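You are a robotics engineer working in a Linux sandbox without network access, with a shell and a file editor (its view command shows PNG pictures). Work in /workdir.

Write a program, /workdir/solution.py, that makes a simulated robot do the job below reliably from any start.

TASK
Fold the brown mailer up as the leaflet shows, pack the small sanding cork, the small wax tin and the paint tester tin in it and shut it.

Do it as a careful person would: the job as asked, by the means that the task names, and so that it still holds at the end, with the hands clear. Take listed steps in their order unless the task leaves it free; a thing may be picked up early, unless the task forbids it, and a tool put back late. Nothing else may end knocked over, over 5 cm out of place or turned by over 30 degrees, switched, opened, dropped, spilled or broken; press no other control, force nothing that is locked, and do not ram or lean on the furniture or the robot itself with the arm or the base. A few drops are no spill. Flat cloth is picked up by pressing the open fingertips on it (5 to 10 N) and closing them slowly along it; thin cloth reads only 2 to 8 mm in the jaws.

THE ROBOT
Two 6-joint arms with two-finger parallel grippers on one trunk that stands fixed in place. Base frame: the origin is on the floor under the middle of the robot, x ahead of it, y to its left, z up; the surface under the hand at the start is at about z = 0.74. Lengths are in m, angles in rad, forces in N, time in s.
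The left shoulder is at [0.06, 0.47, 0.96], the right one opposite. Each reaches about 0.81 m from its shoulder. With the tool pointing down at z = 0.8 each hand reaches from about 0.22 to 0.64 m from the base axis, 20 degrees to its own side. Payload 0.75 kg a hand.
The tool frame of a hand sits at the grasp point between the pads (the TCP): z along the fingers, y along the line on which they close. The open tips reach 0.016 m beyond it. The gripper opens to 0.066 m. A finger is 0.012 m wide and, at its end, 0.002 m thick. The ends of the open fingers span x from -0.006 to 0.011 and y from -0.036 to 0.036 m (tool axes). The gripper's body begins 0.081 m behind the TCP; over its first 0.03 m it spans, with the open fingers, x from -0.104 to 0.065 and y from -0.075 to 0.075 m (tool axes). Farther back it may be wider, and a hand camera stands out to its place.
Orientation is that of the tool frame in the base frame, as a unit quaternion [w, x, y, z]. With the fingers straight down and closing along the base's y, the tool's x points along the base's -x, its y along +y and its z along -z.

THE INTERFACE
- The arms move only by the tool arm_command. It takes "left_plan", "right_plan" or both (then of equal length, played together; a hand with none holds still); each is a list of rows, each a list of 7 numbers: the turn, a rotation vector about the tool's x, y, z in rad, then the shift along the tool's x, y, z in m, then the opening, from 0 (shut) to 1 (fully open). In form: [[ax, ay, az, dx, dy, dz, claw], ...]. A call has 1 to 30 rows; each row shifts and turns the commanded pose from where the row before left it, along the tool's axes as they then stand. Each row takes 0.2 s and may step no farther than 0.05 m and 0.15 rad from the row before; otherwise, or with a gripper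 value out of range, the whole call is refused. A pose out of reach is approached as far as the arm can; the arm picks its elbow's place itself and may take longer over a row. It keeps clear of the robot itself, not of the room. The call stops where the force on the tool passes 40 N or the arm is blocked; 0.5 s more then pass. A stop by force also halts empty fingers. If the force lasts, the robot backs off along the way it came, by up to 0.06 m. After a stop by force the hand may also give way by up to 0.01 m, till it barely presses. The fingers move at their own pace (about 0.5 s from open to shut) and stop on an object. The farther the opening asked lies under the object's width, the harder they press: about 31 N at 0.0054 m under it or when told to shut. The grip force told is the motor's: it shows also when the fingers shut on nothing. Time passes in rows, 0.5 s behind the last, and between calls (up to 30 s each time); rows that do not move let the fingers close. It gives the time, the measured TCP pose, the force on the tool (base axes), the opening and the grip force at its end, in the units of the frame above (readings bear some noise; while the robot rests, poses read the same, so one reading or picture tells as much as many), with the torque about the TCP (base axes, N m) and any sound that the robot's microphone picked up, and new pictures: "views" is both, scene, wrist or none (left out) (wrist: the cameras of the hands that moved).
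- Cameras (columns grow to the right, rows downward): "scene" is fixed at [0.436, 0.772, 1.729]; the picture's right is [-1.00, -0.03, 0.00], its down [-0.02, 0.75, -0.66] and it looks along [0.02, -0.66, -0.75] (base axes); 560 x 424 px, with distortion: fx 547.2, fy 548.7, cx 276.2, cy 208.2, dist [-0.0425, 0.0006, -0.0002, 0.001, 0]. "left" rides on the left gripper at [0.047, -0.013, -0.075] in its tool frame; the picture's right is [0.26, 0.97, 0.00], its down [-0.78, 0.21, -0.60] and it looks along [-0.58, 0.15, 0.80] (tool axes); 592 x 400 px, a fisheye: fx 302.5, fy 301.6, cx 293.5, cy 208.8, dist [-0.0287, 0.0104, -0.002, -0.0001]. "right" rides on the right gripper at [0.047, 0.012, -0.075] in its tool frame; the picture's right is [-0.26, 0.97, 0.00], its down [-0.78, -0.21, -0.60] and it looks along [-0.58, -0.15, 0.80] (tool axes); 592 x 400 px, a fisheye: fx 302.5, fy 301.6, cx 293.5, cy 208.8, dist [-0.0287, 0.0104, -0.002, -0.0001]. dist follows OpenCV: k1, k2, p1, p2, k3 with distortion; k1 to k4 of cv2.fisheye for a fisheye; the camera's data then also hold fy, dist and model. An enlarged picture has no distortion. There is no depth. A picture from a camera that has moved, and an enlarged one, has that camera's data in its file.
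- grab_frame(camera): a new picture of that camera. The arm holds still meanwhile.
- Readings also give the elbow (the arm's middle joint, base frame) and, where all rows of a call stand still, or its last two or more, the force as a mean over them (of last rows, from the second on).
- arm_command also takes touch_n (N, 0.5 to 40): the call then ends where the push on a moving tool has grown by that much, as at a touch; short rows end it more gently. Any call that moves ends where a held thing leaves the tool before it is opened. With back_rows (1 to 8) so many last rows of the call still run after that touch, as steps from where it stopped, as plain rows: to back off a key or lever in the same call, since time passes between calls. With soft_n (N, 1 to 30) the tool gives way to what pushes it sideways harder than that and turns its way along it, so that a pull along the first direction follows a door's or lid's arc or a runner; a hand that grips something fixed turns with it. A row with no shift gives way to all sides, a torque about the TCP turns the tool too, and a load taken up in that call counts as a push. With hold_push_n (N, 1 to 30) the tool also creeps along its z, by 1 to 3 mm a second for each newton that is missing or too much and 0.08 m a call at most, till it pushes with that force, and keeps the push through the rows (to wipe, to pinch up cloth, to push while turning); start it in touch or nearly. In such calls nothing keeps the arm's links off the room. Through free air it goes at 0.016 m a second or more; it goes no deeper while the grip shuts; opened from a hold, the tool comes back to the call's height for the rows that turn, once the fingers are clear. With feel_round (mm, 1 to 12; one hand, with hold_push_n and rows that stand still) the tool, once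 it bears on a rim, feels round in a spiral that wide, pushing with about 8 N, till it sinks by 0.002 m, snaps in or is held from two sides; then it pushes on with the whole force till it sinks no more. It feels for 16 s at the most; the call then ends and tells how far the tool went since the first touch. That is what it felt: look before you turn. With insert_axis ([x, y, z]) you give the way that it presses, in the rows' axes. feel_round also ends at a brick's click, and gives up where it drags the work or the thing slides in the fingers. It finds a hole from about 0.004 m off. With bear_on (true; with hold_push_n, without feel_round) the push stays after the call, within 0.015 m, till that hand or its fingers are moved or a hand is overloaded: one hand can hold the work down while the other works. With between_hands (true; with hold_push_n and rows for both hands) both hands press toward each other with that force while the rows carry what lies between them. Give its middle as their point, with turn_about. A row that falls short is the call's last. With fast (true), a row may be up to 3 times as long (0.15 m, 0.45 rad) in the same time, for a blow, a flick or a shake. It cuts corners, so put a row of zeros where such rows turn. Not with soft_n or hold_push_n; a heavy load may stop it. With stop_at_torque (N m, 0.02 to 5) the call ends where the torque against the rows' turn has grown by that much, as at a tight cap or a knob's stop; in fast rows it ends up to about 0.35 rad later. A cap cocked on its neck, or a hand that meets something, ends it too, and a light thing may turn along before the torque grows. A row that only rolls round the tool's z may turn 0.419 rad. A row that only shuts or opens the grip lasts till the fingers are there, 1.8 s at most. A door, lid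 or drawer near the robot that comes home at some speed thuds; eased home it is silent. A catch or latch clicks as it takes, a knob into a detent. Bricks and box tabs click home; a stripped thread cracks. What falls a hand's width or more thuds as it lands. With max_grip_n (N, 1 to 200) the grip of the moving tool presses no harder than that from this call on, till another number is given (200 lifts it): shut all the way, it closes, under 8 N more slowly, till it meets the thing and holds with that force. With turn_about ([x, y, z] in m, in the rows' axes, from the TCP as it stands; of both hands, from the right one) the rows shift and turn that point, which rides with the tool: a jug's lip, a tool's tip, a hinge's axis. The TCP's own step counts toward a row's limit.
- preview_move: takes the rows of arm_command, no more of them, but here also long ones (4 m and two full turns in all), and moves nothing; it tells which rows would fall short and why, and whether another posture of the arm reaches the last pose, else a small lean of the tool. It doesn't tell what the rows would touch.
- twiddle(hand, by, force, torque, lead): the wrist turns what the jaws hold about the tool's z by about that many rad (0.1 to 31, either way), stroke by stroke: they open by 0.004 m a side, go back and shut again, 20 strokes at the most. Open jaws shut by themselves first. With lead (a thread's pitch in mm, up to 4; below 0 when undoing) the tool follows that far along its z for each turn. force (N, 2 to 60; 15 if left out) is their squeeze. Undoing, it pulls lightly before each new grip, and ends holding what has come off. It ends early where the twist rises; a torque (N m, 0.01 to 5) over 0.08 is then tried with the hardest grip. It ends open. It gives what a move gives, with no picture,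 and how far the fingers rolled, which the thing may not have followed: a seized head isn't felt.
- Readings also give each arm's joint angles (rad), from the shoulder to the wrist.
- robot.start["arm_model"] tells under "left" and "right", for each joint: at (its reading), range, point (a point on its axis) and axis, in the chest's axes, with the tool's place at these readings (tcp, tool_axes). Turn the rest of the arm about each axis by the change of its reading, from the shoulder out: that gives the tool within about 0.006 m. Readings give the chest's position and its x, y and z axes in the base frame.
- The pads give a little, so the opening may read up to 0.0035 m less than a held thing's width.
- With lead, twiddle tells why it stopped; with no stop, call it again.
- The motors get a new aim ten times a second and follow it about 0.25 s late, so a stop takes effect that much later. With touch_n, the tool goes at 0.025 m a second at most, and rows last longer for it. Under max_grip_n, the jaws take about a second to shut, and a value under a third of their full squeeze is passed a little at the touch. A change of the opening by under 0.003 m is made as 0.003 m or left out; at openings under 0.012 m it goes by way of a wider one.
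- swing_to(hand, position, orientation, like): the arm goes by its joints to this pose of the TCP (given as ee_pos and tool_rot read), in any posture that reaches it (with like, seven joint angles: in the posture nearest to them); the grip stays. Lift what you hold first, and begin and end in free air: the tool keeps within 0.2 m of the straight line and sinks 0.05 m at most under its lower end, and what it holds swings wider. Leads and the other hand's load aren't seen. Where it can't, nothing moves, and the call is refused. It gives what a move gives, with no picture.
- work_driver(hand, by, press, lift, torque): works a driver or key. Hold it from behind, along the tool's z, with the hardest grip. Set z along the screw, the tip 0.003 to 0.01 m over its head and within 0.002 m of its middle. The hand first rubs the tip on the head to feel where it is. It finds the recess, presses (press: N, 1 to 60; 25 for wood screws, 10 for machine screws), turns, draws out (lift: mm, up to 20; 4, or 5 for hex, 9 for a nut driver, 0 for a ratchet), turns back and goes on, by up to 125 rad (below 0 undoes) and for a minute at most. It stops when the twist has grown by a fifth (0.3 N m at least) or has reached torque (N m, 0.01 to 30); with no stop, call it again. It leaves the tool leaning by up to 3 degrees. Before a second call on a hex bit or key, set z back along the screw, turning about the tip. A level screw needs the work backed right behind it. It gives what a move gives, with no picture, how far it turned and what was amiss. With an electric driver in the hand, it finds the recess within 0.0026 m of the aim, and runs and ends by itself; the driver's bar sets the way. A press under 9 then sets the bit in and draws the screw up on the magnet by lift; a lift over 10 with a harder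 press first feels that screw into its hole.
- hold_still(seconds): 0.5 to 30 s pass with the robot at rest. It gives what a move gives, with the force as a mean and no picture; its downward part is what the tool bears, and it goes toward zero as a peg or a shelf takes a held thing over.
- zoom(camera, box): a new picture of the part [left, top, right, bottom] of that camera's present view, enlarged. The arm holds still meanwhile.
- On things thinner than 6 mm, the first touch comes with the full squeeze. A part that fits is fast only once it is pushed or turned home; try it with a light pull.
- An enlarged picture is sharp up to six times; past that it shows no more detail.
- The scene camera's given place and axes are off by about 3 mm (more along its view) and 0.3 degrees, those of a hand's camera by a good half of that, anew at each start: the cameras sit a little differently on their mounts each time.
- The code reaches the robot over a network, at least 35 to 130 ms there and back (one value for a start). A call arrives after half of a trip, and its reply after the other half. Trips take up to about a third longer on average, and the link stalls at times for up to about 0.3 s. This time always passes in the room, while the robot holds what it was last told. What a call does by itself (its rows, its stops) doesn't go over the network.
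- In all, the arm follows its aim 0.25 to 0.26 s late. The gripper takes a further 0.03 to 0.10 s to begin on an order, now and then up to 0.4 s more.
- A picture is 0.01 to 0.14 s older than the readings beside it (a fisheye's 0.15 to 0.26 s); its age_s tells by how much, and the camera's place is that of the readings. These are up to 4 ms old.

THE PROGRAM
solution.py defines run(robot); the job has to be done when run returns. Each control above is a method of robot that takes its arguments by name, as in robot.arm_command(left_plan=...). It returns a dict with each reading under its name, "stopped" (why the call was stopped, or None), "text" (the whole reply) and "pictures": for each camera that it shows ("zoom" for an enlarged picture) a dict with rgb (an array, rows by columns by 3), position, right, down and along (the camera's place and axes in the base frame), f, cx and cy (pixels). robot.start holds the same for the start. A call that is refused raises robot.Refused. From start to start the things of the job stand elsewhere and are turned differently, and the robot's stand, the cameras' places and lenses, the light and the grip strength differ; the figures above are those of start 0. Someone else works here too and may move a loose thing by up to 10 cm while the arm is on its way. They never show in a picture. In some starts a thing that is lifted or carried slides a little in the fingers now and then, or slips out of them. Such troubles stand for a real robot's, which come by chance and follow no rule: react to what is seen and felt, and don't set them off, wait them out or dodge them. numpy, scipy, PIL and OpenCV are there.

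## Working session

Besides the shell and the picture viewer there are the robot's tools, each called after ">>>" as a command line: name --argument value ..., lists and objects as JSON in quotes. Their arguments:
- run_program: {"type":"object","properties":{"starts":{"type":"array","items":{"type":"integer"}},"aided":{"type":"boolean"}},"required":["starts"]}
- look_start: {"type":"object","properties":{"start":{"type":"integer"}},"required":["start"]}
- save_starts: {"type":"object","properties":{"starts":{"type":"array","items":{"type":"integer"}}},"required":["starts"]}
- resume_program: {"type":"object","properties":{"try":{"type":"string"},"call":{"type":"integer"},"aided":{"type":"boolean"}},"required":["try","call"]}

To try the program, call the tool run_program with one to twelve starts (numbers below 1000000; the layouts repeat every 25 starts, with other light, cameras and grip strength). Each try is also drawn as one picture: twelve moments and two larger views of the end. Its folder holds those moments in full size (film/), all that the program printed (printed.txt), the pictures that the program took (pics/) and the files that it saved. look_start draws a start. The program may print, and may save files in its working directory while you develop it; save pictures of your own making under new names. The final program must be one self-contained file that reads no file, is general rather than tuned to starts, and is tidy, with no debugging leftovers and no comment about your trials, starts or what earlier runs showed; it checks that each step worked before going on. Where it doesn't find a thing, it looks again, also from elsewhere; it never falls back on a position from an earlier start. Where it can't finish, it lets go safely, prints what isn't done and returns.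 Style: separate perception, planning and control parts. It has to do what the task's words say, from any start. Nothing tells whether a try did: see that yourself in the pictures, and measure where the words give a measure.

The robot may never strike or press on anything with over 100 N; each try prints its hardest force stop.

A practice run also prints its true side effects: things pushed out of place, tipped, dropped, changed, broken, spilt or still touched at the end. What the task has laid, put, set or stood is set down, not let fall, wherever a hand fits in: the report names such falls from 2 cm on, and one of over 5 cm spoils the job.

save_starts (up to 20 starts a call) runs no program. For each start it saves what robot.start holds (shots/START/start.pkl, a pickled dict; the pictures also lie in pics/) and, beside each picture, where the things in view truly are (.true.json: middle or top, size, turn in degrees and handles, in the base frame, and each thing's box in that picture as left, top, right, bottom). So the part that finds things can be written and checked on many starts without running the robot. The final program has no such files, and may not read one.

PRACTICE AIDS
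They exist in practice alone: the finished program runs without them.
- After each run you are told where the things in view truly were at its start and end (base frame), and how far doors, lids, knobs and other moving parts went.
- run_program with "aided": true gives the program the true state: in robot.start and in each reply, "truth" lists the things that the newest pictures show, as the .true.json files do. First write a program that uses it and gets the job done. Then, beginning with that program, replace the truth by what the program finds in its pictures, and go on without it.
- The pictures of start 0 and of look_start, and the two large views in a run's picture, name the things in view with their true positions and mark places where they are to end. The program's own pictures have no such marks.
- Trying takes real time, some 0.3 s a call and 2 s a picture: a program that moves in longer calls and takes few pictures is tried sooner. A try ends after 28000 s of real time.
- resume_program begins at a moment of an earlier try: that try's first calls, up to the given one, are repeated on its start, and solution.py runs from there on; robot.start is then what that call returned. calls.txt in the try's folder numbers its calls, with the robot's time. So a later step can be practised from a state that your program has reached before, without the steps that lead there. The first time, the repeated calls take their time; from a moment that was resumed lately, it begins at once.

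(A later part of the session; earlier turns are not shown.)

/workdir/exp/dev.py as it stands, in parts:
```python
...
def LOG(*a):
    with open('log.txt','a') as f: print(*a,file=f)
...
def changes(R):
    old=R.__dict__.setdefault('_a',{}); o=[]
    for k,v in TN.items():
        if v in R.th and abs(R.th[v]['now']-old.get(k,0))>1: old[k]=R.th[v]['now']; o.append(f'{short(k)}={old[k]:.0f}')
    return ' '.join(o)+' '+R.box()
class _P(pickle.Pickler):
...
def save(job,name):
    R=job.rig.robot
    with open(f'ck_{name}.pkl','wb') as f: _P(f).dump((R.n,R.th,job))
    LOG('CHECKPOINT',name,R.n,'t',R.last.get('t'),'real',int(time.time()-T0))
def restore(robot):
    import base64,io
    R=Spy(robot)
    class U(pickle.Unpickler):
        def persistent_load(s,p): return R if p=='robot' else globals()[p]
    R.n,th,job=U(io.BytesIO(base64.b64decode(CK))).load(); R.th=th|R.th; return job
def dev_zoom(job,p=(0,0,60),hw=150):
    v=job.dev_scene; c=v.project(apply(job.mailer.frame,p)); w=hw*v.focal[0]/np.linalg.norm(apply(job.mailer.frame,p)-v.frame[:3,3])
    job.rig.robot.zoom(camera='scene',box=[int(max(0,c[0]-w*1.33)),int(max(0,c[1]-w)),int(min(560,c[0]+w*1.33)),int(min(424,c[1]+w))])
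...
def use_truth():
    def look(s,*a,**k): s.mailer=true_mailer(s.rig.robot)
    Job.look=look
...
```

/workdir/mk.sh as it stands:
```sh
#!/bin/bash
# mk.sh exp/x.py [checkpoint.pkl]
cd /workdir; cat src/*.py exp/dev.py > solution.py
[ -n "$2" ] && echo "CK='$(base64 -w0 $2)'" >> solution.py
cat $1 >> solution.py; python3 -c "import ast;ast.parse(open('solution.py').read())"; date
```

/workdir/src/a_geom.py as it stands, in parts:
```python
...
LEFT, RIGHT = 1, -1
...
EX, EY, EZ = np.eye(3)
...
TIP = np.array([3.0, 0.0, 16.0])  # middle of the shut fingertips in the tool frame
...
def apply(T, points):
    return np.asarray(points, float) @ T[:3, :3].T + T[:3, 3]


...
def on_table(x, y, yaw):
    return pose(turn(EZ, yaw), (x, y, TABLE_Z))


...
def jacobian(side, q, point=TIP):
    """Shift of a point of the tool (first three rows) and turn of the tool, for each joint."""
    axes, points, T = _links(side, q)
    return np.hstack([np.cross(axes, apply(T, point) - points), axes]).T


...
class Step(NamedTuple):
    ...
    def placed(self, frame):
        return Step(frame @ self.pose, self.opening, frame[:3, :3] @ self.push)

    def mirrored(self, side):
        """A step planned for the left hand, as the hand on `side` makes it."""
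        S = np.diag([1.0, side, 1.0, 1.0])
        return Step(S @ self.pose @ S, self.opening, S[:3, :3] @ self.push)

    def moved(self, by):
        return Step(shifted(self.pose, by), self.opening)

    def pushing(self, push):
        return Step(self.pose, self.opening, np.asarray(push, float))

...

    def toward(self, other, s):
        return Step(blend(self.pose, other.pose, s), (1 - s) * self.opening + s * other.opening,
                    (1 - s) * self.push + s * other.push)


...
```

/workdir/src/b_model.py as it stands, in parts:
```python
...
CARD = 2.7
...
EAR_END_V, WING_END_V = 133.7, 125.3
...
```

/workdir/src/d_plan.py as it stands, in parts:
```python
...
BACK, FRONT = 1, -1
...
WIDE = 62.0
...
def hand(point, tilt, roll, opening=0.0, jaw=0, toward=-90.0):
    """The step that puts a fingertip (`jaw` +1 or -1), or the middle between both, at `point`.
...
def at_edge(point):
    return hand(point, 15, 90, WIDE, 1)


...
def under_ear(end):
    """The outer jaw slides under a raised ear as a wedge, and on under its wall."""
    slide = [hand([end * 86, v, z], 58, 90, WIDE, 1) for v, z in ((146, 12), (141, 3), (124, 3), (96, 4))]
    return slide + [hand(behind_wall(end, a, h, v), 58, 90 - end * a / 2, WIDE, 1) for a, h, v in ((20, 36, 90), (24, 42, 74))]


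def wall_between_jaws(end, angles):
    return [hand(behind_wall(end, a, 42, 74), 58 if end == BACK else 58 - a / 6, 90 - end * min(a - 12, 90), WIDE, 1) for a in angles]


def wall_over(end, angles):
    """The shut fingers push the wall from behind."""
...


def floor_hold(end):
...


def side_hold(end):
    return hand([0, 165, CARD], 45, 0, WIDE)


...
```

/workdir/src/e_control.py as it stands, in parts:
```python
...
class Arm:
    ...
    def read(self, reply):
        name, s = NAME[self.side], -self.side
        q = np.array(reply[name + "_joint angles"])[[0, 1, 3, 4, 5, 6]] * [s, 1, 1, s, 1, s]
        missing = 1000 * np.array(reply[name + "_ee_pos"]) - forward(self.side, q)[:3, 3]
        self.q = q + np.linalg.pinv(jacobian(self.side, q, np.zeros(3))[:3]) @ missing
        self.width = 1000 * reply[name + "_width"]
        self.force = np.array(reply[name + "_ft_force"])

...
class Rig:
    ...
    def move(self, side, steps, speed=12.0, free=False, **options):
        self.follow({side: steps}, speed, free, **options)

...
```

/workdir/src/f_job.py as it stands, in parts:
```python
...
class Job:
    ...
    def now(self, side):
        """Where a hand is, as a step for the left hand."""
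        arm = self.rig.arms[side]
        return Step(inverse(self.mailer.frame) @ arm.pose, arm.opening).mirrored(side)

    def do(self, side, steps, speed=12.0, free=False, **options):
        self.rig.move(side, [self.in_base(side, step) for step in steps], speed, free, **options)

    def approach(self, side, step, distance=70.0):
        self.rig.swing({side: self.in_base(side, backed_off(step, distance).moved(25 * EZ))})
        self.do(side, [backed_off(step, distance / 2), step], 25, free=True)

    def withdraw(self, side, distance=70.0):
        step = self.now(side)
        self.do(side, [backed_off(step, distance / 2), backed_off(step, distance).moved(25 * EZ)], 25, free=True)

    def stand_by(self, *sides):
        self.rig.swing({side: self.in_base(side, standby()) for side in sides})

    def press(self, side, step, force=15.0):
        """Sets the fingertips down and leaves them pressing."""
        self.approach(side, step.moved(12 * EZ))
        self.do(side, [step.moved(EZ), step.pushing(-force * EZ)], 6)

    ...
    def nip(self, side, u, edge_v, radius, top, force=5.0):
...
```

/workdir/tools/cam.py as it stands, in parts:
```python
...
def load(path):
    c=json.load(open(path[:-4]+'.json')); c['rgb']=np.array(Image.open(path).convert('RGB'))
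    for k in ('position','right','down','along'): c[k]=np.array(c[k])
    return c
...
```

```bash
cd /workdir && cat src/d_plan.py src/e_control.py src/f_job.py
```

```text
# ======================================================================================
# Planning. Strokes are lists of steps for the left hand in the mailer's frame; the right hand
# mirrors them. `end` is BACK or FRONT.
# ======================================================================================

BACK, FRONT = 1, -1
WALL_AT = {BACK: "back", FRONT: "front"}
EAR_AT = {BACK: "back ear", FRONT: "front ear"}
WIDE = 62.0
SKIN = CARD / 2 + 1.0  # from the middle of the card to the middle of a fingertip that touches it


def hand(point, tilt, roll, opening=0.0, jaw=0, toward=-90.0):
    """The step that puts a fingertip (`jaw` +1 or -1), or the middle between both, at `point`.

    The fingers lean by `tilt` to point `toward` that heading. At `roll` 0 the jaw +1 lies toward the lid and
    the hand's camera outward; at 90 that jaw lies outward and the camera toward the front.
    """
    upright = np.array([[0, 1.0, 0], [1, 0, 0], [0, 0, -1]])
    R = turn([sind(toward), -cosd(toward), 0], tilt) @ turn(EZ, roll + toward + 90) @ upright
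    return Step(pose(R, point - R @ (TIP + jaw * (opening / 2 + 1) * EY)), opening)


def behind_wall(end, angle, height, v):
    """The place of a fingertip on the outside of the front or back wall, `height` from its crease."""
    return np.array([end * (HALF_DEPTH + height * cosd(angle) + SKIN * sind(angle)), v,
                     CARD / 2 + height * sind(angle) - SKIN * cosd(angle)])


def at_edge(point):
    return hand(point, 15, 90, WIDE, 1)


def nip_arc(start, radius, top, force):
    """A fingertip that presses against a flap's cut edge carries it up by friction."""
    return [at_edge(start + radius * np.array([0, cosd(a) - 1, sind(a)])).pushing([0, -force * cosd(a), -force * sind(a)])
            for a in np.linspace(0, top, 5)[1:]]


def under_ear(end):
    """The outer jaw slides under a raised ear as a wedge, and on under its wall."""
    slide = [hand([end * 86, v, z], 58, 90, WIDE, 1) for v, z in ((146, 12), (141, 3), (124, 3), (96, 4))]
    return slide + [hand(behind_wall(end, a, h, v), 58, 90 - end * a / 2, WIDE, 1) for a, h, v in ((20, 36, 90), (24, 42, 74))]


def wall_between_jaws(end, angles):
    return [hand(behind_wall(end, a, 42, 74), 58 if end == BACK else 58 - a / 6, 90 - end * min(a - 12, 90), WIDE, 1) for a in angles]


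def wall_over(end, angles):
    """The shut fingers push the wall from behind."""
    return [hand(behind_wall(end, a - 3, 42, 70), 50, 0, toward=-90 - end * np.interp(a, [90, 140], [25 if end == BACK else 10, 0])) for a in angles]


def floor_hold(end):
    return hand([-25 if end == BACK else 0, 74, CARD], 48, 0, 36)


def side_hold(end):
    return hand([0, 165, CARD], 45, 0, WIDE)


def backed_off(step, distance=70.0):
    return step.moved(-distance * step.pose[:3, 2])


def standby():
    return hand([0, 250, 170], 25, 50, WIDE)


# ======================================================================================
# Control
# ======================================================================================


class Servo:
    """How far a command must lead the soft, sticky joints. A Kalman filter refines it in free air.

    The state: the error of the reckoned command pose, then for each joint a factor on its friction,
    a factor on its sag, and a drifting remainder.
    """

    FRICTION = np.array([2.0, 1.3, 3.0, 2.0, 4.0, 2.0]) / 1000
    FRICTION_PER_LEVER = np.array([0.0, 2.75, 1.3, 3.0, 3.0, 0.0]) / 1e5
    SAG_PER_LEVER = np.array([0.0, 4.35, 2.4, 8.0, 8.0, 0.0]) / 1e5
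    STIFFNESS = np.array([70.0, 300.0, 250.0, 20.0, 100.0, 10.0]) * 1000  # N mm per rad
    NOISE = np.repeat([0.7, 0.004], 3)
    DRIFT = np.repeat([0.0, 0.0, 0.0, 0.0004], 6)

    def __init__(self, side, q):
        self.side = side
        self.factors = np.repeat([1.0, 1.0, 0.0], 6)
        self.covariance = np.diag(np.repeat([0.0, 0.2, 0.2, 0.001], 6) ** 2)
        self.restart(q, 6.0, 0.025)

    def restart(self, q, shift=0.3, tilt=0.002):
        """Takes the pose at `q` for the robot's present command, good to `shift` mm and `tilt` rad."""
        self.aim, self.sense = q, np.zeros(6)
        self.command = forward(self.side, q)
        self.anchor = self.command[:3, 3]
        self.covariance[:6], self.covariance[:, :6] = 0.0, 0.0
        self.covariance[:6, :6] = np.diag(np.repeat([shift, tilt], 3) ** 2)

    def _lead_terms(self):
        lever = jacobian(self.side, self.aim, [0, 0, -130])[2]
        friction = self.sense * (self.FRICTION + self.FRICTION_PER_LEVER * np.abs(lever))
        return np.hstack([np.diag(friction), np.diag(self.SAG_PER_LEVER * lever), np.eye(6)])

    def command_for(self, aim, push):
        self.sense = np.clip(self.sense + (aim - self.aim) / 0.0006, -1, 1)
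        self.aim = aim
        strain = jacobian(self.side, aim)[:3].T @ push / self.STIFFNESS
        return forward(self.side, aim + self._lead_terms() @ self.factors + strain)

    def learn(self, q):
        """Takes in where the joints came to rest after a move through free air."""
        J = jacobian(self.side, q)
        spread = np.eye(6)
        spread[:3, 3:] = np.cross(np.eye(3), apply(self.command, TIP) - self.anchor).T
        H = np.hstack([spread, -J @ self._lead_terms()])
        P = self.covariance + np.diag(self.DRIFT**2)
        S = H @ P @ H.T + np.diag(self.NOISE**2)
        surprise = J @ (q - self.aim)
        if surprise @ np.linalg.solve(S, surprise) > 60:
            self.covariance = P + np.diag((3 * self.DRIFT) ** 2)
            return
        gain = np.linalg.solve(S, H @ P).T
        change = gain @ surprise
        self.covariance = P - gain @ S @ gain.T
        self.factors += change[6:]
        self.command = shifted(nudge(change) @ shifted(self.command, -self.anchor), self.anchor)


class Arm:
    """One arm: its readings, its calibration and the step that it was last sent to."""

    def __init__(self, side, reply):
        self.side = side
        self.offsets = np.zeros(6)
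        self.read(reply)
        self.servo = Servo(side, self.q)
        self.opening, self.push = self.width, np.zeros(3)

    def read(self, reply):
        name, s = NAME[self.side], -self.side
        q = np.array(reply[name + "_joint angles"])[[0, 1, 3, 4, 5, 6]] * [s, 1, 1, s, 1, s]
        missing = 1000 * np.array(reply[name + "_ee_pos"]) - forward(self.side, q)[:3, 3]
        self.q = q + np.linalg.pinv(jacobian(self.side, q, np.zeros(3))[:3]) @ missing
        self.width = 1000 * reply[name + "_width"]
        self.force = np.array(reply[name + "_ft_force"])

    @property
    def pose(self):
        return forward(self.side, self.q + self.offsets)

    @property
    def goal(self):
        return Step(forward(self.side, self.servo.aim + self.offsets), self.opening, self.push)

    @property
    def miss(self):
        """From where the fingertips were sent to where they are."""
        return apply(self.pose, TIP) - apply(self.goal.pose, TIP)

    def joints_for(self, T):
        q = solve_arm(self.side, T)
        if q is None:
            raise Trouble(f"the {NAME[self.side]} hand cannot reach {np.round(T[:3, 3])}")
        return q

    def command_for(self, step):
        self.opening, self.push = step.opening, step.push
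        return self.servo.command_for(self.joints_for(step.pose) - self.offsets, step.push)

    def row_to(self, command):
        change = inverse(self.servo.command) @ command
        self.servo.command = command
        claw = np.clip(self.opening / FULL_OPENING, 0, 1)
        return [float(x) for x in (*rotvec(change[:3, :3]), *change[:3, 3] / 1000, claw)]

    def stopped(self):
        self.servo.restart(self.q)
        self.push = np.zeros(3)


def rows_between(A, B, speed, turn_speed=0.13):
    way = np.linalg.norm(apply(B, TIP) - apply(A, TIP))
    angle = np.linalg.norm(rotvec(A[:3, :3].T @ B[:3, :3]))
    return max(1, int(np.ceil(max(way / speed, angle / turn_speed))))


class Rig:
    """Moves the hands along true poses, given in the base frame."""

    def __init__(self, robot):
        self.robot = robot
        self.arms = {side: Arm(side, robot.start) for side in SIDES}

    def move(self, side, steps, speed=12.0, free=False, **options):
        self.follow({side: steps}, speed, free, **options)

    def follow(self, paths, speed=12.0, free=False, **options):
        """Takes each hand in `paths` straight from step to step, all in time; `speed` is in mm a row.

        `free` says that the hands touch nothing at the end.
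        """
        dense = {side: [self.arms[side].goal] for side in paths}
        for steps in zip(*paths.values()):
            legs = [(dense[side][-1], step) for side, step in zip(paths, steps)]
            rows = max(rows_between(a.pose, b.pose, speed) for a, b in legs)
            for side, (a, b) in zip(paths, legs):
                dense[side] += [a.toward(b, (i + 1) / rows) for i in range(rows)]
        self._play({side: steps[1:] for side, steps in dense.items()}, free, **options)

    def swing(self, goals):
        """Takes each hand in `goals` through free air to its step, by the shortest way for the joints."""
        ways = {}
        for side, step in goals.items():
            arm = self.arms[side]
            ways[side] = np.array([arm.servo.aim + arm.offsets, arm.joints_for(step.pose)])
        rows = 2 + int(max((np.abs(way[1] - way[0]) * [12, 12, 10, 7, 7, 7]).max() for way in ways.values()))
        self._play({side: [Step(forward(side, q), goals[side].opening) for q in np.linspace(*way, rows)[1:]]
                    for side, way in ways.items()}, free=True)

    def wait(self, seconds):
        self._read(self.robot.hold_still(seconds=seconds))

    def _play(self, paths, free, **options):
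        arms = [self.arms[side] for side in paths]
        for arm in arms:
            for step in paths[arm.side]:
                arm.joints_for(step.pose)
        plans = {arm.side: [] for arm in arms}
        for steps in zip(*paths.values()):
            legs = [(arm.servo.command, arm.command_for(step)) for arm, step in zip(arms, steps)]
            rows = max(rows_between(A, B, 45.0, 0.148) for A, B in legs)
            for arm, (A, B) in zip(arms, legs):
                plans[arm.side] += [arm.row_to(blend(A, B, (i + 1) / rows)) for i in range(rows)]
        for first in range(0, len(plans[arms[0].side]), 30):
            rows = {NAME[side] + "_plan": plan[first:first + 30] for side, plan in plans.items()}
            reply = self.robot.arm_command(**rows, **options)
            self._read(reply)
            if reply["stopped"]:
                for arm in arms:
                    arm.stopped()
                raise Trouble(reply["stopped"])
        if free and "out of reach" not in reply["text"]:
            for arm in arms:
                arm.servo.learn(arm.q)

    def _read(self, reply):
        for arm in self.arms.values():
            arm.read(reply)


# ======================================================================================
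# The job
# ======================================================================================


class Job:
    def __init__(self, robot):
        self.rig = Rig(robot)
        self.mailer = None

    # ---- moving in the mailer's frame

    def in_base(self, side, step):
        return step.mirrored(side).placed(self.mailer.frame)

    def now(self, side):
        """Where a hand is, as a step for the left hand."""
        arm = self.rig.arms[side]
        return Step(inverse(self.mailer.frame) @ arm.pose, arm.opening).mirrored(side)

    def do(self, side, steps, speed=12.0, free=False, **options):
        self.rig.move(side, [self.in_base(side, step) for step in steps], speed, free, **options)

    def approach(self, side, step, distance=70.0):
        self.rig.swing({side: self.in_base(side, backed_off(step, distance).moved(25 * EZ))})
        self.do(side, [backed_off(step, distance / 2), step], 25, free=True)

    def withdraw(self, side, distance=70.0):
        step = self.now(side)
        self.do(side, [backed_off(step, distance / 2), backed_off(step, distance).moved(25 * EZ)], 25, free=True)

    def stand_by(self, *sides):
        self.rig.swing({side: self.in_base(side, standby()) for side in sides})

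    def press(self, side, step, force=15.0):
        """Sets the fingertips down and leaves them pressing."""
        self.approach(side, step.moved(12 * EZ))
        self.do(side, [step.moved(EZ), step.pushing(-force * EZ)], 6)

    # ---- folding

    def nip(self, side, u, edge_v, radius, top, force=5.0):
        outside = at_edge(np.array([u, edge_v + 5, 0]))
        self.press(side, outside, 6.0)
        level = (self.now(side).pose - outside.pose)[2, 3]
        butting = at_edge(np.array([u, edge_v + 1, level]))
        self.do(side, [outside.moved(level * EZ).pushing(-2.5 * EZ), butting.pushing([0, -force, -2.5])], 2.5)
        start = np.array([u, edge_v + 1, level]) + (self.now(side).pose - butting.pose)[:3, 3] * [0, 1, 1]
        arc = nip_arc(start, radius, top, force)
        self.do(side, arc, 12)
        self.do(side, [arc[-1].moved([0, 15, 10])])
```

```bash
cd /workdir && cat exp/dev.py exp/e10.py tools/clear.py tools/c1.py
```

```text
# ---- development helpers (never in the final program)
import pickle,os,time
T0=time.time()
np.set_printoptions(precision=1,suppress=True,linewidth=200)
class Spy:
    def __init__(s,robot,n0=0): s.r=robot; s.start=robot.start; s.Refused=robot.Refused; s.n=n0; s.last=robot.start; s.th={}; s._t(robot.start)
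    def _t(s,r):
        for t in r.get('truth',[]): s.th[t['name'].replace('brown mailer ','')]=dict(t,n=s.n)
    def __getattr__(s,k):
        def f(**kw):
            s.n+=1; r=getattr(s.r,k)(**kw); s.last=r; s._t(r)
            ex={a:b for a,b in r.items() if a not in('text','t','truth','pictures','stops so far') and not a.startswith(('stopped ','left_','right_','chest','left joints','right joints')) and b}
            if ex: LOG('  call',s.n,str(ex)[:190])
            return r
        return f
    def ang(s,*names):
        return ' '.join(f"{n}={s.th[n]['now']:.0f}{'' if s.th[n]['n']==s.n else '?'}" for n in (names or [k for k,v in s.th.items() if abs(v.get('now',0))>1]) if n in s.th)
    def box(s):
        t=s.th['brown mailer']; o=f"box {t['centre']} {t['yaw']} {t['tilt']}"; same=o==s.__dict__.get('_b'); s._b=o; return '' if same else o
def LOG(*a):
    with open('log.txt','a') as f: print(*a,file=f)
_half=[(-101.5,0),(-104.5,7.4),(-112,10.5),(-112,85),(-109.2,85),(-108.2,109.3),(-93.7,133.7),(-61,133.7),(-57,129.7),(-55,129.7),(-55,146.2),(-51,146.2),(-48,207.7),(-39,207.7),(-37,210.7),(-20,210.7),(-18,207.7),(18,207.7),(20,210.7),(37,210.7),(39,207.7),(48,207.7),(51,146.2),(55,146.2),(55,129.7),(57,129.7),(61,133.7),(93.7,133.7),(108.2,109.3),(109.2,85),(112,85),(112,77),(114,77),(116,87.3),(122.3,97.3),(130.7,107),(143,116.7),(158,125.3),(191.7,125.3),(208.5,77),(216,77),(216,72.3),(246.7,72.3),(254.4,70.8),(260.8,66.4),(265.2,60),(266.7,52.3)]
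def _outline():
    poly=np.array(_half+[(u,-v) for u,v in _half[:0:-1]]); P=[];N=[]
    for a,b in zip(poly,np.roll(poly,-1,0)):
        L=np.linalg.norm(b-a); n=int(L/4)
        if L>=9:
            for s in (np.arange(n)+.5)/n: P.append([*(a+(b-a)*s),CARD]); N.append(np.array([-(b-a)[1],(b-a)[0],0])/L)
    return np.array(P),np.array(N)
def match_flat(view,M):
    P,N=_outline(); T=np.cross(N,EZ)
    im=cv2.GaussianBlur(view.rgb.astype(np.float32),(0,0),0.7); s=im.sum(2); dm=im[...,0]-im[...,2]; ch=dm/(s+60)
    ok=cv2.erode((cv2.GaussianBlur(s,(0,0),2)>230).astype(np.uint8),np.ones((7,7))).astype(np.float32)
    C0=inverse(M)@view.frame; x=np.zeros(6)
    for it,rng in enumerate([40,40,40,30,20,12,8,5,4,4]):
        C=C0@nudge(x); p=view.project(P,C); t=unit(view.project(P+T*.1,C)-p); n=np.c_[-t[:,1],t[:,0]]
        n*=np.sign(((view.project(P+N*.1,C)-p)*n).sum(1))[:,None]
        ds=np.arange(-rng,rng+.1,.25 if rng<10 else 1); q=p[:,None]+n[:,None]*ds[None,:,None]
        I=ch if rng>10 else dm/500
        g=(sample(I,q-n[:,None]*1.2)-sample(I,q+n[:,None]*1.2))*sample(ok,q)
        j=g.argmax(1); good=(g.max(1)>0.03)&(j>0)&(j<len(ds)-1); tg=p+n*ds[j][:,None]
        f=lambda x: np.r_[((view.project(P[good],C0@nudge(x))-tg[good])*n[good]).sum(1),x[:3]/(.3 if it<3 else 3 if it<6 else 100)]
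        r=least_squares(f,x,loss='cauchy',f_scale=max(0.5,rng/8),x_scale=[1]*3+[.005]*3); x=r.x
    return P[good],tg[good],n[good],np.median(abs(r.fun))
def tool(point,along,closing,at=TIP):
    z=unit(along); y=unit(np.asarray(closing,float)-z*(z@np.asarray(closing,float))); R=np.stack([np.cross(y,z),y,z],1)
    return pose(R,np.asarray(point,float)-R@at)
def lean(az,tilt): return np.array([cosd(az)*sind(tilt),sind(az)*sind(tilt),-cosd(tilt)])
def flat(az): return np.array([cosd(az),sind(az),0])
def mount0(side):
    r=unit([.257*side,.966,0]); a=unit([-.577,.153*side,.802]); r=unit(r-a*(a@r)); return pose(np.stack([r,np.cross(a,r),a],1),[47.3,-12.5*side,-75.8])
def dev_calibrate(rig,M):
    obs=[]; c=apply(M,[50,0,0])
    for side in (RIGHT,LEFT):
        rig.swing({-side:Step(tool([300,-side*330,980],-EZ,flat(90+side*30)),66)})
        az=heading(c-shoulder(side))
        for roll,laz,tilt,hgt in ((-85,-20,15,140),(-40,50,30,90),(0,0,5,150),(20,-55,32,90),(85,20,15,140)):
            T=tool([0,0,0],lean(az+laz,tilt),flat(az+90+roll)); d=T[:3,2]+.6*(T@mount0(side))[:3,2]
            T=Step(shifted(T,c+d/d[2]*hgt),66); rig.swing({side:T})
            v=View(rig.robot.grab_frame(camera=NAME[side])['pictures'][NAME[side]],rig.arms[side].pose@mount0(side)) if rig.wait(.5) is None else 0
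            P,tg,n,e=match_flat(v,M)
            if e<.35: obs.append((side,rig.arms[side].q.copy(),v,P,tg,n))
    sig=np.tile([.03]*6+[1.7]*3+[.003]*3,2)
    def res(x):
        o=[x/sig*1.5]
        for side,q,v,P,tg,n in obs:
            y=x[:12] if side==LEFT else x[12:]
            o.append(((v.project(apply(M,P),forward(side,q+y[:6])@mount0(side)@nudge(y[6:]))-tg)*n).sum(1))
        return np.concatenate(o)
    x=least_squares(res,np.zeros(24),x_scale=sig,loss='soft_l1',f_scale=3).x
    r=least_squares(res,x,x_scale=sig,loss='soft_l1'); LOG('calib',len(obs),r.x/sig,np.median(abs(r.fun)))
    for side,y in zip(SIDES,r.x.reshape(2,12)): rig.arms[side].offsets=y[:6]; rig.arms[side].mount=mount0(side)@nudge(y[6:])
TN={'front':'front wall','back':'back wall','lid':'lid','tuck':'tuck flap'}
for _s in SIDES:
    for _a,_b in (('front ear',)*2,('back ear',)*2,('outer','outer wall'),('top','wall top'),('inner','inner wall'),('wing','lid wing')): TN[_a,_s]=NAME[_s]+' '+_b
def short(n): return n if isinstance(n,str) else ''.join(w[0] for w in n[0].split())+'LR'[n[1]<0]
def true_mailer(R):
    t=R.th['brown mailer']; return Mailer(on_table(t['centre'][0]*1000,t['centre'][1]*1000,t['yaw']+90),{k:R.th[v]['now'] for k,v in TN.items() if v in R.th})
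def changes(R):
    old=R.__dict__.setdefault('_a',{}); o=[]
    for k,v in TN.items():
        if v in R.th and abs(R.th[v]['now']-old.get(k,0))>1: old[k]=R.th[v]['now']; o.append(f'{short(k)}={old[k]:.0f}')
    return ' '.join(o)+' '+R.box()
class _P(pickle.Pickler):
    def persistent_id(s,o):
        if isinstance(o,Spy): return 'robot'
        if isinstance(o,type) and globals().get(o.__name__) is o and o.__module__==Rig.__module__: return o.__name__
def save(job,name):
    R=job.rig.robot
    with open(f'ck_{name}.pkl','wb') as f: _P(f).dump((R.n,R.th,job))
    LOG('CHECKPOINT',name,R.n,'t',R.last.get('t'),'real',int(time.time()-T0))
def restore(robot):
    import base64,io
    R=Spy(robot)
    class U(pickle.Unpickler):
        def persistent_load(s,p): return R if p=='robot' else globals()[p]
    R.n,th,job=U(io.BytesIO(base64.b64decode(CK))).load(); R.th=th|R.th; return job
def dev_zoom(job,p=(0,0,60),hw=150):
    v=job.dev_scene; c=v.project(apply(job.mailer.frame,p)); w=hw*v.focal[0]/np.linalg.norm(apply(job.mailer.frame,p)-v.frame[:3,3])
    job.rig.robot.zoom(camera='scene',box=[int(max(0,c[0]-w*1.33)),int(max(0,c[1]-w)),int(min(560,c[0]+w*1.33)),int(min(424,c[1]+w))])
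def _hook():
    do=Job.do
    def f(s,side,steps,*a,**k):
        try: do(s,side,steps,*a,**k)
        finally:
            R=s.rig.robot; A=s.rig.arms[side]; Q=s.mailer.frame[:3,:3].T*np.array([[1],[side],[1]])
            LOG(R.n,NAME[side][0],apply(steps[-1].pose,TIP).round().astype(int),'miss',Q@A.miss,'F',(Q@A.force).round().astype(int),'w%.0f'%A.width,changes(R))
    Job.do=f
_hook()
def use_truth():
    def look(s,*a,**k): s.mailer=true_mailer(s.rig.robot)
    Job.look=look
def dev_start(robot):
    job=Job(Spy(robot)); job.dev_scene=View(robot.start['pictures']['scene']); job.dev_scene.rgb=None
    return job
def run(robot):
    use_truth(); j=dev_start(robot); j.look(); dev_calibrate(j.rig,j.mailer.frame); j.stand_by(LEFT,RIGHT); save(j,'cal')
    st=hand([30,30,CARD],30,0,WIDE); j.press(RIGHT,st,8)
    j.rig.move(RIGHT,[st.pushing(-8*EZ).mirrored(RIGHT).placed(on_table(315,-30,0))],8); j.look(); j.withdraw(RIGHT); j.look()
    j.press(LEFT,floor_hold(BACK)); j.look(); save(j,'held')
    for i in range(4):
        j.nip(RIGHT,78,EAR_END_V,49,36); j.look()
        if j.mailer.folds['back ear',RIGHT]>6: break
    j.withdraw(RIGHT); save(j,'ear')
    s=under_ear(BACK); j.approach(RIGHT,s[0])
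    for t in s[1:]: j.do(RIGHT,[t],6)
    dev_zoom(j)
    for A in ((35,50),(65,80),(95,110)): j.do(RIGHT,wall_between_jaws(BACK,A))
    dev_zoom(j); j.do(RIGHT,wall_between_jaws(BACK,(90,70,50,35))); j.withdraw(RIGHT,100); j.withdraw(LEFT,100); j.look(); dev_zoom(j); save(j,'back1')
    j.press(LEFT,side_hold(BACK)); j.look()
    a0=j.mailer.folds['back']-15; j.approach(RIGHT,wall_over(BACK,[a0])[0],100)
    for A in ((60,75,90),(105,120,135),(150,165)): j.do(RIGHT,wall_over(BACK,A))
    dev_zoom(j); j.do(RIGHT,wall_over(BACK,(145,125,105,85,65))); j.withdraw(RIGHT,100); j.look(); dev_zoom(j); save(j,'back2')
# offline clearance checker
import glob
exec(''.join(open(f).read() for f in sorted(glob.glob('/workdir/src/*.py'))))
from scipy.spatial import ConvexHull
import itertools
np.set_printoptions(precision=1,suppress=True,linewidth=200)
class Hull:
    def __init__(s,pts,d=6):
        pts=np.array(pts,float); h=ConvexHull(pts); s.eq=np.unique(np.round(h.equations,5),axis=0); P=[pts]
        for t in h.simplices:
            for a,b in ((0,1),(1,2),(0,2)):
                a,b=pts[t[a]],pts[t[b]]; P.append(np.linspace(a,b,int(np.linalg.norm(a-b)/d)+2))
        P=np.vstack(P); _,i=np.unique(np.round(P/(d*.6)),axis=0,return_index=True); s.P=np.vstack([pts,P[i]]); s.c=pts.mean(0); s.r=np.linalg.norm(pts-s.c,axis=1).max(); s.pts=pts; s.tri=h.simplices
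    def sd(s,P): return (P@s.eq[:,:3].T+s.eq[:,3]).max(1)
def box(x,y,z): return list(itertools.product(x,y,z))
_sec=[(16,(-2.5,8.5),(0,2)),(2.5,(-7,11),(.3,7)),(-32,(-21,18),(4,22.3)),(-55,(-28,28),(6.5,26)),(-77,(-28,28),(6.5,26))]
FING={j:[Hull(box(a[1],np.array(a[2])*j,[a[0]])+box(b[1],np.array(b[2])*j,[b[0]]),4) for a,b in zip(_sec,_sec[1:])] for j in (1,-1)}
BODY={s:dict(rail=Hull(box((-19,19),(-75,75),(-100,-77))),body=Hull(box((-30,30),(-33,33),(-225,-100)),10),d405=Hull(box((-115,-65),(-25,25),(-140,-96))),brk=Hull(box((-70,-19),(-10,10),(-125,-100))),cam=Hull(box((40,65),(-12.5*s-14,-12.5*s+14),(-92,-70))+box([19],(-8,8),(-100,-85)))) for s in SIDES}
FORE=Hull(box((-28,28),(-28,28),(-300,0)),14)
PH={n:Hull([(*p,z) for p in P.polygon for z in (0,CARD)],4) for n,P in PANELS.items()}
PLAT=Hull(box((0,180),(-600,600),(790,833)),15)
def hand_parts(side,step):
    T=step.pose; o=[(('tip' if i==0 else 'fing')+'+-'[j<0],h,T@pose(p=(0,j*step.opening/2,0))) for j in (1,-1) for i,h in enumerate(FING[j])]
    o+=[(n,h,T) for n,h in BODY[side].items()]
    q=solve_arm(side,T)
    if q is not None: o.append(('fore',FORE,pose(_rz(q[0])@_ry(q[1]+q[2]),apply(T,[0,0,-200]))))
    return o
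def nm(n): return n if isinstance(n,str) else n[0].replace(' ','_')+'LR'[n[1]<0]
def card_parts(m): return [(nm(n),PH[n],m.frame@m.placement(n)) for n in PANELS]
def dist(A,B,lim):
    out={}
    for na,ha,Ta in A:
        for nb,hb,Tb in B:
            T=inverse(Tb)@Ta
            if hb.sd(apply(T,ha.c)[None])[0]-ha.r>lim: continue
            d=hb.sd(apply(T,ha.P)).min()
            if d>lim: continue
            d2=ha.sd(apply(inverse(T),hb.P)).min(); d=min(d,d2) if min(d,d2)<0 else max(d,d2)
            if d<lim: out[na,nb]=min(d,out.get((na,nb),99))
    return out
def check(title,frames,lim=8,skip=(),quiet=False):
    "frames: list of (mailer,{side:step in base frame})"
    worst={}; Q={s:[] for s in SIDES}
    def put(k,d,i):
        if d<worst.get(k,(99,))[0]: worst[k]=(d,i)
    for i,(m,st) in enumerate(frames):
        C=card_parts(m); H={s:hand_parts(s,t) for s,t in st.items()}
        for s in H:
            L='LR'[s<0]; q=solve_arm(s,st[s].pose)
            if q is None: put((L,'UNREACH'),-99,i)
            else: Q[s].append(np.r_[np.linalg.norm(apply(st[s].pose,[0,0,-200])-shoulder(s)),np.degrees(q[3:])])
            for (a,b),d in dist(H[s],C,lim).items():
                if not (a.startswith('tip') and b in skip): put((L+a,b),d,i)
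            for (a,b),d in dist(H[s],[('plat',PLAT,np.eye(4))],25).items(): put((L+a,b),d-15,i)
            for n,h,T in H[s]:
                z=apply(T,h.pts)[:,2].min()-TABLE_Z
                if z<lim and not n.startswith('tip'): put((L+n,'table'),z,i)
        if len(H)==2:
            for (a,b),d in dist(H[LEFT],H[RIGHT],lim+10).items(): put(('L'+a,'R'+b),d-10,i)
    if not quiet:
        print('##',title,*[f"| {'LR'[s<0]} reach {np.max(q,0)[0]:.0f} q345 {np.min(q,0)[1:].round()}..{np.max(q,0)[1:].round()}" for s,q in Q.items() if q])
        print('   ',', '.join(f'{a}/{b} {d:.0f}@{i}' for (a,b),(d,i) in sorted(worst.items(),key=lambda t:t[1])[:12]))
    return worst,Q
exec(open('/workdir/tools/clear.py').read())
for end,x0,base in ((BACK,310,{}),(FRONT,380,{'back':86})):
    M=on_table(x0,0,0); W=WALL_AT[end]; E=(EAR_AT[end],LEFT); m=Mailer(M,base)
    hold=floor_hold(end).mirrored(RIGHT).placed(M); sk=('floor',W,nm(E),'innerR')
    check('nip',[(m.folded({E:a}),{LEFT:s.placed(M),RIGHT:hold}) for a,s in zip((9,18,27,36),nip_arc(np.array([end*78,135,1]),49,36,5))],skip=sk)
    check('under',[(m.folded({E:e,W:a}),{LEFT:s.placed(M),RIGHT:hold}) for (e,a),s in zip(((12,0),(12,0),(12,0),(28,0),(30,18),(30,24)),under_ear(end))],skip=sk)
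    A=np.arange(30,111,10); check('jaws',[(m.folded({E:15,W:a}),{LEFT:s.placed(M),RIGHT:hold}) for a,s in zip(A,wall_between_jaws(end,A))],skip=sk)
    hold=side_hold(end).mirrored(RIGHT).placed(M)
    A=np.arange(45,171,12); check('over',[(m.folded({E:15 if a<150 else 0,W:max(a,58)}),{LEFT:s.placed(M),RIGHT:hold}) for a,s in zip(A,wall_over(end,A))],skip=sk)
```

View /workdir/start0/pics/000_scene.png

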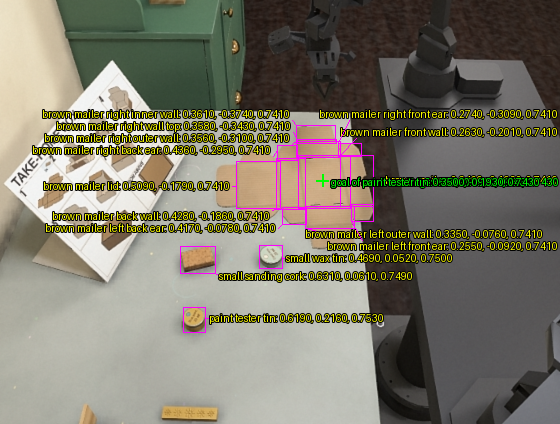

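```bash
cd /workdir && ls view runs | head -80; cat runs/019_start19/log.txt; cat runs/019_start19/printed.txt | tail -20; nproc; free -g; python3 -c "
import json
d=json.load(open('shots/19/pics/000_scene.true.json')) if 0 else None
"; ls shots/19 shots/19/pics
```

```text
runs:
003_start19
004_start24
005_start24
006_start12
006_start19
007_start19
008_start19
009_start19
010_start19
011_start19
012_start19
013_start19
014_start19
015_start19
016_start19
017_start19
017_start44
017_start69
017_start94
018_start19
018_start3
019_start19

view:
a.png
b.png
m0.png
m1.png
m2.png
rect_raw.png
calib 10 [-0.5  0.6 -0.6  1.8  0.4 -2.  -1.5 -0.1  1.1  0.2  1.8  0.6  0.4 -0.4  0.4  0.1 -1.1  0.8  0.8 -0.6 -1.4 -1.5  1.2  0.6] 0.2915904598379032
CHECKPOINT cal 33 t 51.5 real 70
35 r [30 30 15] miss [-0.5  0.5  0.9] F [-4  4  4] w62  box [0.297, -0.059, 0.741] -90.0 0
36 r [30 30  3] miss [ 1.  -1.2  4.2] F [-6  8 21] w62  box [0.297, -0.058, 0.741] -90.0 0
  call 37 {'stopped': 'stopped in row 3 (right hand): the force on the tool passed its limit at 40 N (the readings are from after the stop); the commanded pose is now the measured one'}
Traceback (most recent call last):
  File "solution.py", line 721, in run
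    j.rig.move(RIGHT,[st.pushing(-8*EZ).mirrored(RIGHT).placed(on_table(315,-30,0))],8); j.look(); j.withdraw(RIGHT); j.look()
    ~~~~~~~~~~^^^^^^^^^^^^^^^^^^^^^^^^^^^^^^^^^^^^^^^^^^^^^^^^^^^^^^^^^^^^^^^^^^^^^^^^^
  File "solution.py", line 496, in move
    self.follow({side: steps}, speed, free, **options)
    ~~~~~~~~~~~^^^^^^^^^^^^^^^^^^^^^^^^^^^^^^^^^^^^^^^
  File "solution.py", line 509, in follow
    self._play({side: steps[1:] for side, steps in dense.items()}, free, **options)
    ~~~~~~~~~~^^^^^^^^^^^^^^^^^^^^^^^^^^^^^^^^^^^^^^^^^^^^^^^^^^^^^^^^^^^^^^^^^^^^^
  File "solution.py", line 542, in _play
    raise Trouble(reply["stopped"])
<run_path>.Trouble: stopped in row 3 (right hand): the force on the tool passed its limit at 40 N (the readings are from after the stop); the commanded pose is now the measured one
2
               total        used        free      shared  buff/cache   available
Mem:               3           0           3           0           0           3
Swap:              0           0           0
shots/19:
pics
start.pkl

shots/19/pics:
000_left.json
000_left.png
000_left.true.json
000_right.json
000_right.png
000_right.true.json
000_scene.json
000_scene.png
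000_scene.true.json
```

```bash
cd /workdir && python3 - <<'E'
import re
def sub(f,a,b):
    s=open(f).read(); assert a in s,(f,a); open(f,'w').write(s.replace(a,b))
sub('src/a_geom.py','''    def toward(self, other, s):''','''    @property
    def lowest(self):
        """The lowest corner of the fingertips."""
        ys = self.opening / 2 + np.array([0.0, 2.0])
        corners = apply(self.pose, [(x, y, TIP[2]) for x in (-2.5, 8.5) for y in (*ys, *-ys)])
        return corners[corners[:, 2].argmin()]

    def resting_at(self, level):
        return self.moved((level - self.lowest[2]) * EZ)

    def toward(self, other, s):''')
sub('src/e_control.py','''        self.aim, self.sense = q, np.zeros(6)''','''        self.aim, self.sense, self.strain = q, np.zeros(6), np.zeros(6)''')
sub('src/e_control.py','''        self.sense = np.clip(self.sense + (aim - self.aim) / 0.0006, -1, 1)
        self.aim = aim
        strain = jacobian(self.side, aim)[:3].T @ push / self.STIFFNESS
''','''        strain = jacobian(self.side, aim)[:3].T @ push / self.STIFFNESS
        self.sense = np.clip(self.sense + (aim - self.aim + 0.15 * (strain - self.strain)) / 0.0006, -1, 1)
        self.aim, self.strain = aim, strain
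''')
sub('src/f_job.py','''        self.approach(side, step.moved(12 * EZ))
        self.do(side, [step.moved(EZ), step.pushing(-force * EZ)], 6)
''','''        self.approach(side, step.moved(10 * EZ))
        self.do(side, [step.moved(EZ), step.pushing(-6 * EZ)], 5)
        step = step.resting_at(self.now(side).lowest[2]).pushing(-force * EZ)
        self.do(side, [step])
        return step
''')
sub('src/f_job.py','''        outside = at_edge(np.array([u, edge_v + 5, 0]))
        self.press(side, outside, 6.0)
        level = (self.now(side).pose - outside.pose)[2, 3]
        butting = at_edge(np.array([u, edge_v + 1, level]))
        self.do(side, [outside.moved(level * EZ).pushing(-2.5 * EZ), butting.pushing([0, -force, -2.5])], 2.5)
''','''        outside = at_edge(np.array([u, edge_v + 5, 0]))
        level = (self.press(side, outside, 2.5).pose - outside.pose)[2, 3]
        butting = at_edge(np.array([u, edge_v + 1, level]))
        self.do(side, [butting.pushing([0, -force, -2.5])], 1.5)
''')
sub('src/d_plan.py','48, 0, 36)','48, 0, 36).resting_at(CARD)')
sub('src/d_plan.py','45, 0, WIDE)\n','45, 0, WIDE).resting_at(CARD)\n')
sub('exp/dev.py',"R.th=th|R.th; return job","""R.th=th|R.th
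    for a in job.rig.arms.values(): a.servo.__dict__.setdefault('strain',np.zeros(6))
    return job""")
E
cat > tools/ed.py <<'E'
def sub(f,a,b,n=1):
    f='/workdir/'+f; s=open(f).read(); assert s.count(a)>=1,(f,a); assert n==0 or s.count(a)==n,(f,a,s.count(a)); open(f,'w').write(s.replace(a,b))
E
cat > exp/e11.py <<'E'
def run(robot):
    use_truth(); j=restore(robot)
    st=hand([0,20,CARD],30,0,WIDE).resting_at(CARD); st=j.press(RIGHT,st,8)
    try:
        for g in ((315,-30,0),(315,-10,20),(315,0,0)):
            j.rig.move(RIGHT,[st.mirrored(RIGHT).placed(on_table(*g))],8); j.look(); LOG('drag',g,changes(j.rig.robot),j.rig.arms[RIGHT].miss,j.rig.arms[RIGHT].force)
    except Trouble as e: LOG('T',e)
    j.look(); j.withdraw(RIGHT); j.look(); j.stand_by(RIGHT)
    j.press(LEFT,floor_hold(BACK)); j.look(); save(j,'held')
    for i in range(4):
        j.nip(RIGHT,78,EAR_END_V,49,36); j.look()
        if j.mailer.folds['back ear',RIGHT]>6: break
    j.withdraw(RIGHT); save(j,'ear')
    s=under_ear(BACK); j.approach(RIGHT,s[0])
    for t in s[1:]: j.do(RIGHT,[t],6)
    dev_zoom(j)
    for A in ((35,50),(65,80),(95,110)): j.do(RIGHT,wall_between_jaws(BACK,A))
    dev_zoom(j); j.do(RIGHT,wall_between_jaws(BACK,(90,70,50,35))); j.withdraw(RIGHT,100); j.withdraw(LEFT,100); j.look(); dev_zoom(j); save(j,'back1')
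    j.press(LEFT,side_hold(BACK)); j.look()
    a0=j.mailer.folds['back']-15; j.approach(RIGHT,wall_over(BACK,[a0])[0],100)
    for A in ((60,75,90),(105,120,135),(150,165)): j.do(RIGHT,wall_over(BACK,A))
    dev_zoom(j); j.do(RIGHT,wall_over(BACK,(145,125,105,85,65))); j.withdraw(RIGHT,100); j.look(); dev_zoom(j); save(j,'back2')
E
./mk.sh exp/e11.py runs/019_start19/ck_cal.pkl
```

```text
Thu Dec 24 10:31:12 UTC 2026
```

>>> resume_program --try "019_start19" --call 33 --aided true

```text
start 19: the program crashed; ended at 114 s after 43 calls; force stops 1, the hardest at 40 N; side effects: wm box left inner is still touched; picture: runs/020_start19/film.png
truly, at the start (base frame, m): brown mailer middle [0.297, -0.059, 0.741], turned -90.0 degrees; small sanding cork middle [0.324, 0.331, 0.749], turned 111.0 degrees; brown mailer inside top [0.301, -0.059, 0.743], turned -90.0 degrees; small wax tin middle [0.401, 0.208, 0.75], turned 74.0 degrees; paint tester tin middle [0.493, 0.274, 0.753], turned -133.0 degrees; brown mailer back wall middle [0.38, -0.059, 0.741], turned to -0.0 degrees (shut 90.0, open 0.0); brown mailer left back ear middle [0.378, 0.05, 0.741], turned to 0.0 degrees (shut 90.0, open 0.0); brown mailer left outer wall middle [0.296, 0.058, 0.741], turned to -0.0 degrees (shut 90.0, open 0.0); brown mailer left wall top middle [0.296, 0.091, 0.741], turned to 0.0 degrees (shut 90.0, open 0.0); brown mailer lid middle [0.461, -0.059, 0.741], turned to -0.0 degrees (shut 90.0, open 0.0); brown mailer left lid wing middle [0.461, 0.04, 0.741], turned to 0.0 degrees (shut 90.0, open 0.0); brown mailer front wall middle [0.214, -0.059, 0.741], turned to -0.0 degrees (shut 90.0, open 0.0); brown mailer left inner wall middle [0.296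, 0.123, 0.741], turned to 0.0 degrees (shut 90.0, open 0.0); brown mailer left front ear middle [0.215, 0.049, 0.741], turned to -0.0 degrees (shut 90.0, open 0.0); brown mailer right back ear middle [0.378, -0.167, 0.741], turned to 0.0 degrees (shut 90.0, open 0.0); brown mailer right outer wall middle [0.297, -0.177, 0.741], turned to -0.0 degrees (shut 90.0, open 0.0)
truly, at the end (base frame, m): brown mailer middle [0.315, -0.001, 0.742], turned -85.0 degrees; small sanding cork middle [0.324, 0.331, 0.749], turned 111.0 degrees; brown mailer inside top [0.319, 0.0, 0.743], turned -85.0 degrees; small wax tin middle [0.401, 0.208, 0.75], turned 74.0 degrees; paint tester tin middle [0.493, 0.274, 0.753], turned -133.0 degrees; brown mailer left inner wall middle [0.299, 0.18, 0.741], turned to 0.5 degrees (shut 90.0, open 0.0); brown mailer left wall top middle [0.302, 0.149, 0.741], turned to -0.4 degrees (shut 90.0, open 0.0); brown mailer right back ear middle [0.405, -0.1, 0.752], turned to 25.0 degrees (shut 90.0, open 0.0); brown mailer right lid wing middle [0.488, -0.084, 0.742], turned to 0.1 degrees (shut 90.0, open 0.0); brown mailer left outer wall middle [0.304, 0.116, 0.742], turned to -0.0 degrees (shut 90.0, open 0.0); brown mailer left front ear middle [0.224, 0.1, 0.742], turned to 0.8 degrees (shut 90.0, open 0.0); brown mailer left back ear middle [0.386, 0.115, 0.742], turned to 0.9 degrees (shut 90.0, open 0.0); brown mailer back wall middle [0.398, 0.007, 0.742], turned to -0.0 degrees (shut 90.0, open 0.0); brown mailer right outer wall middle [0.325, -0.118, 0.742], turned to 0.3 degrees (shut 90.0, open 0.0); brown mailer lid middle [0.479, 0.014, 0.742], turned to 0.1 degrees (shut 90.0, open 0.0); brown mailer right wall top middle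 [0.328, -0.15, 0.742], turned to -0.1 degrees (shut 90.0, open 0.0)
truly, parts that move: brown mailer back wall turns from 90 (shut) to 0 (open) degrees: -0 at the start, -0 to 6.2 on the way, -0 at the end; brown mailer left back ear turns from 90 (shut) to 0 (open) degrees: 0 at the start, 0 to 11.6 on the way, 0.9 at the end; brown mailer left outer wall turns from 90 (shut) to 0 (open) degrees: -0 at the start, -0 to 13.2 on the way, -0 at the end; brown mailer left wall top turns from 90 (shut) to 0 (open) degrees: 0 at the start, -0.4 to 0 on the way, -0.4 at the end; brown mailer lid turns from 90 (shut) to 0 (open) degrees: -0 at the start, -0.2 to 0.1 on the way, 0.1 at the end; brown mailer left lid wing turns from 90 (shut) to 0 (open) degrees: 0 at the start, 0 to 1.4 on the way, 1.4 at the end; brown mailer front wall turns from 90 (shut) to 0 (open) degrees: -0 at the start, -0 to 0.9 on the way, 0.8 at the end; brown mailer left inner wall turns from 90 (shut) to 0 (open) degrees: 0 at the start, 0 to 0.5 on the way, 0.5 at the end
Traceback (most recent call last):
  File "solution.py", line 752, in run
    a0=j.mailer.folds['back']-15; j.approach(RIGHT,wall_over(BACK,[a0])[0],100)
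                                  ~~~~~~~~~~^^^^^^^^^^^^^^^^^^^^^^^^^^^^^^^^^^^
  File "solution.py", line 587, in approach
    self.do(side, [backed_off(step, distance / 2), step], 25, free=True)
    ~~~~~~~^^^^^^^^^^^^^^^^^^^^^^^^^^^^^^^^^^^^^^^^^^^^^^^^^^^^^^^^^^^^^
  File "solution.py", line 720, in f
    try: do(s,side,steps,*a,**k)
         ~~^^^^^^^^^^^^^^^^^^^^^
  File "solution.py", line 583, in do
    self.rig.move(side, [self.in_base(side, step) for step in steps], speed, free, **options)
    ~~~~~~~~~~~~~^^^^^^^^^^^^^^^^^^^^^^^^^^^^^^^^^^^^^^^^^^^^^^^^^^^^^^^^^^^^^^^^^^^^^^^^^^^^
  File "solution.py", line 506, in move
    self.follow({side: steps}, speed, free, **options)
    ~~~~~~~~~~~^^^^^^^^^^^^^^^^^^^^^^^^^^^^^^^^^^^^^^^
  File "solution.py", line 519, in follow
    self._play({side: steps[1:] for side, steps in dense.items()}, free, **options)
    ~~~~~~~~~~^^^^^^^^^^^^^^^^^^^^^^^^^^^^^^^^^^^^^^^^^^^^^^^^^^^^^^^^^^^^^^^^^^^^^
  File "solution.py", line 552, in _play
    raise Trouble(reply["stopped"])
<run_path>.Trouble: stopped in row 6 (right hand): the force on the tool passed its limit at 40 N (the readings are from after the stop); the commanded pose is now the measured one
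```

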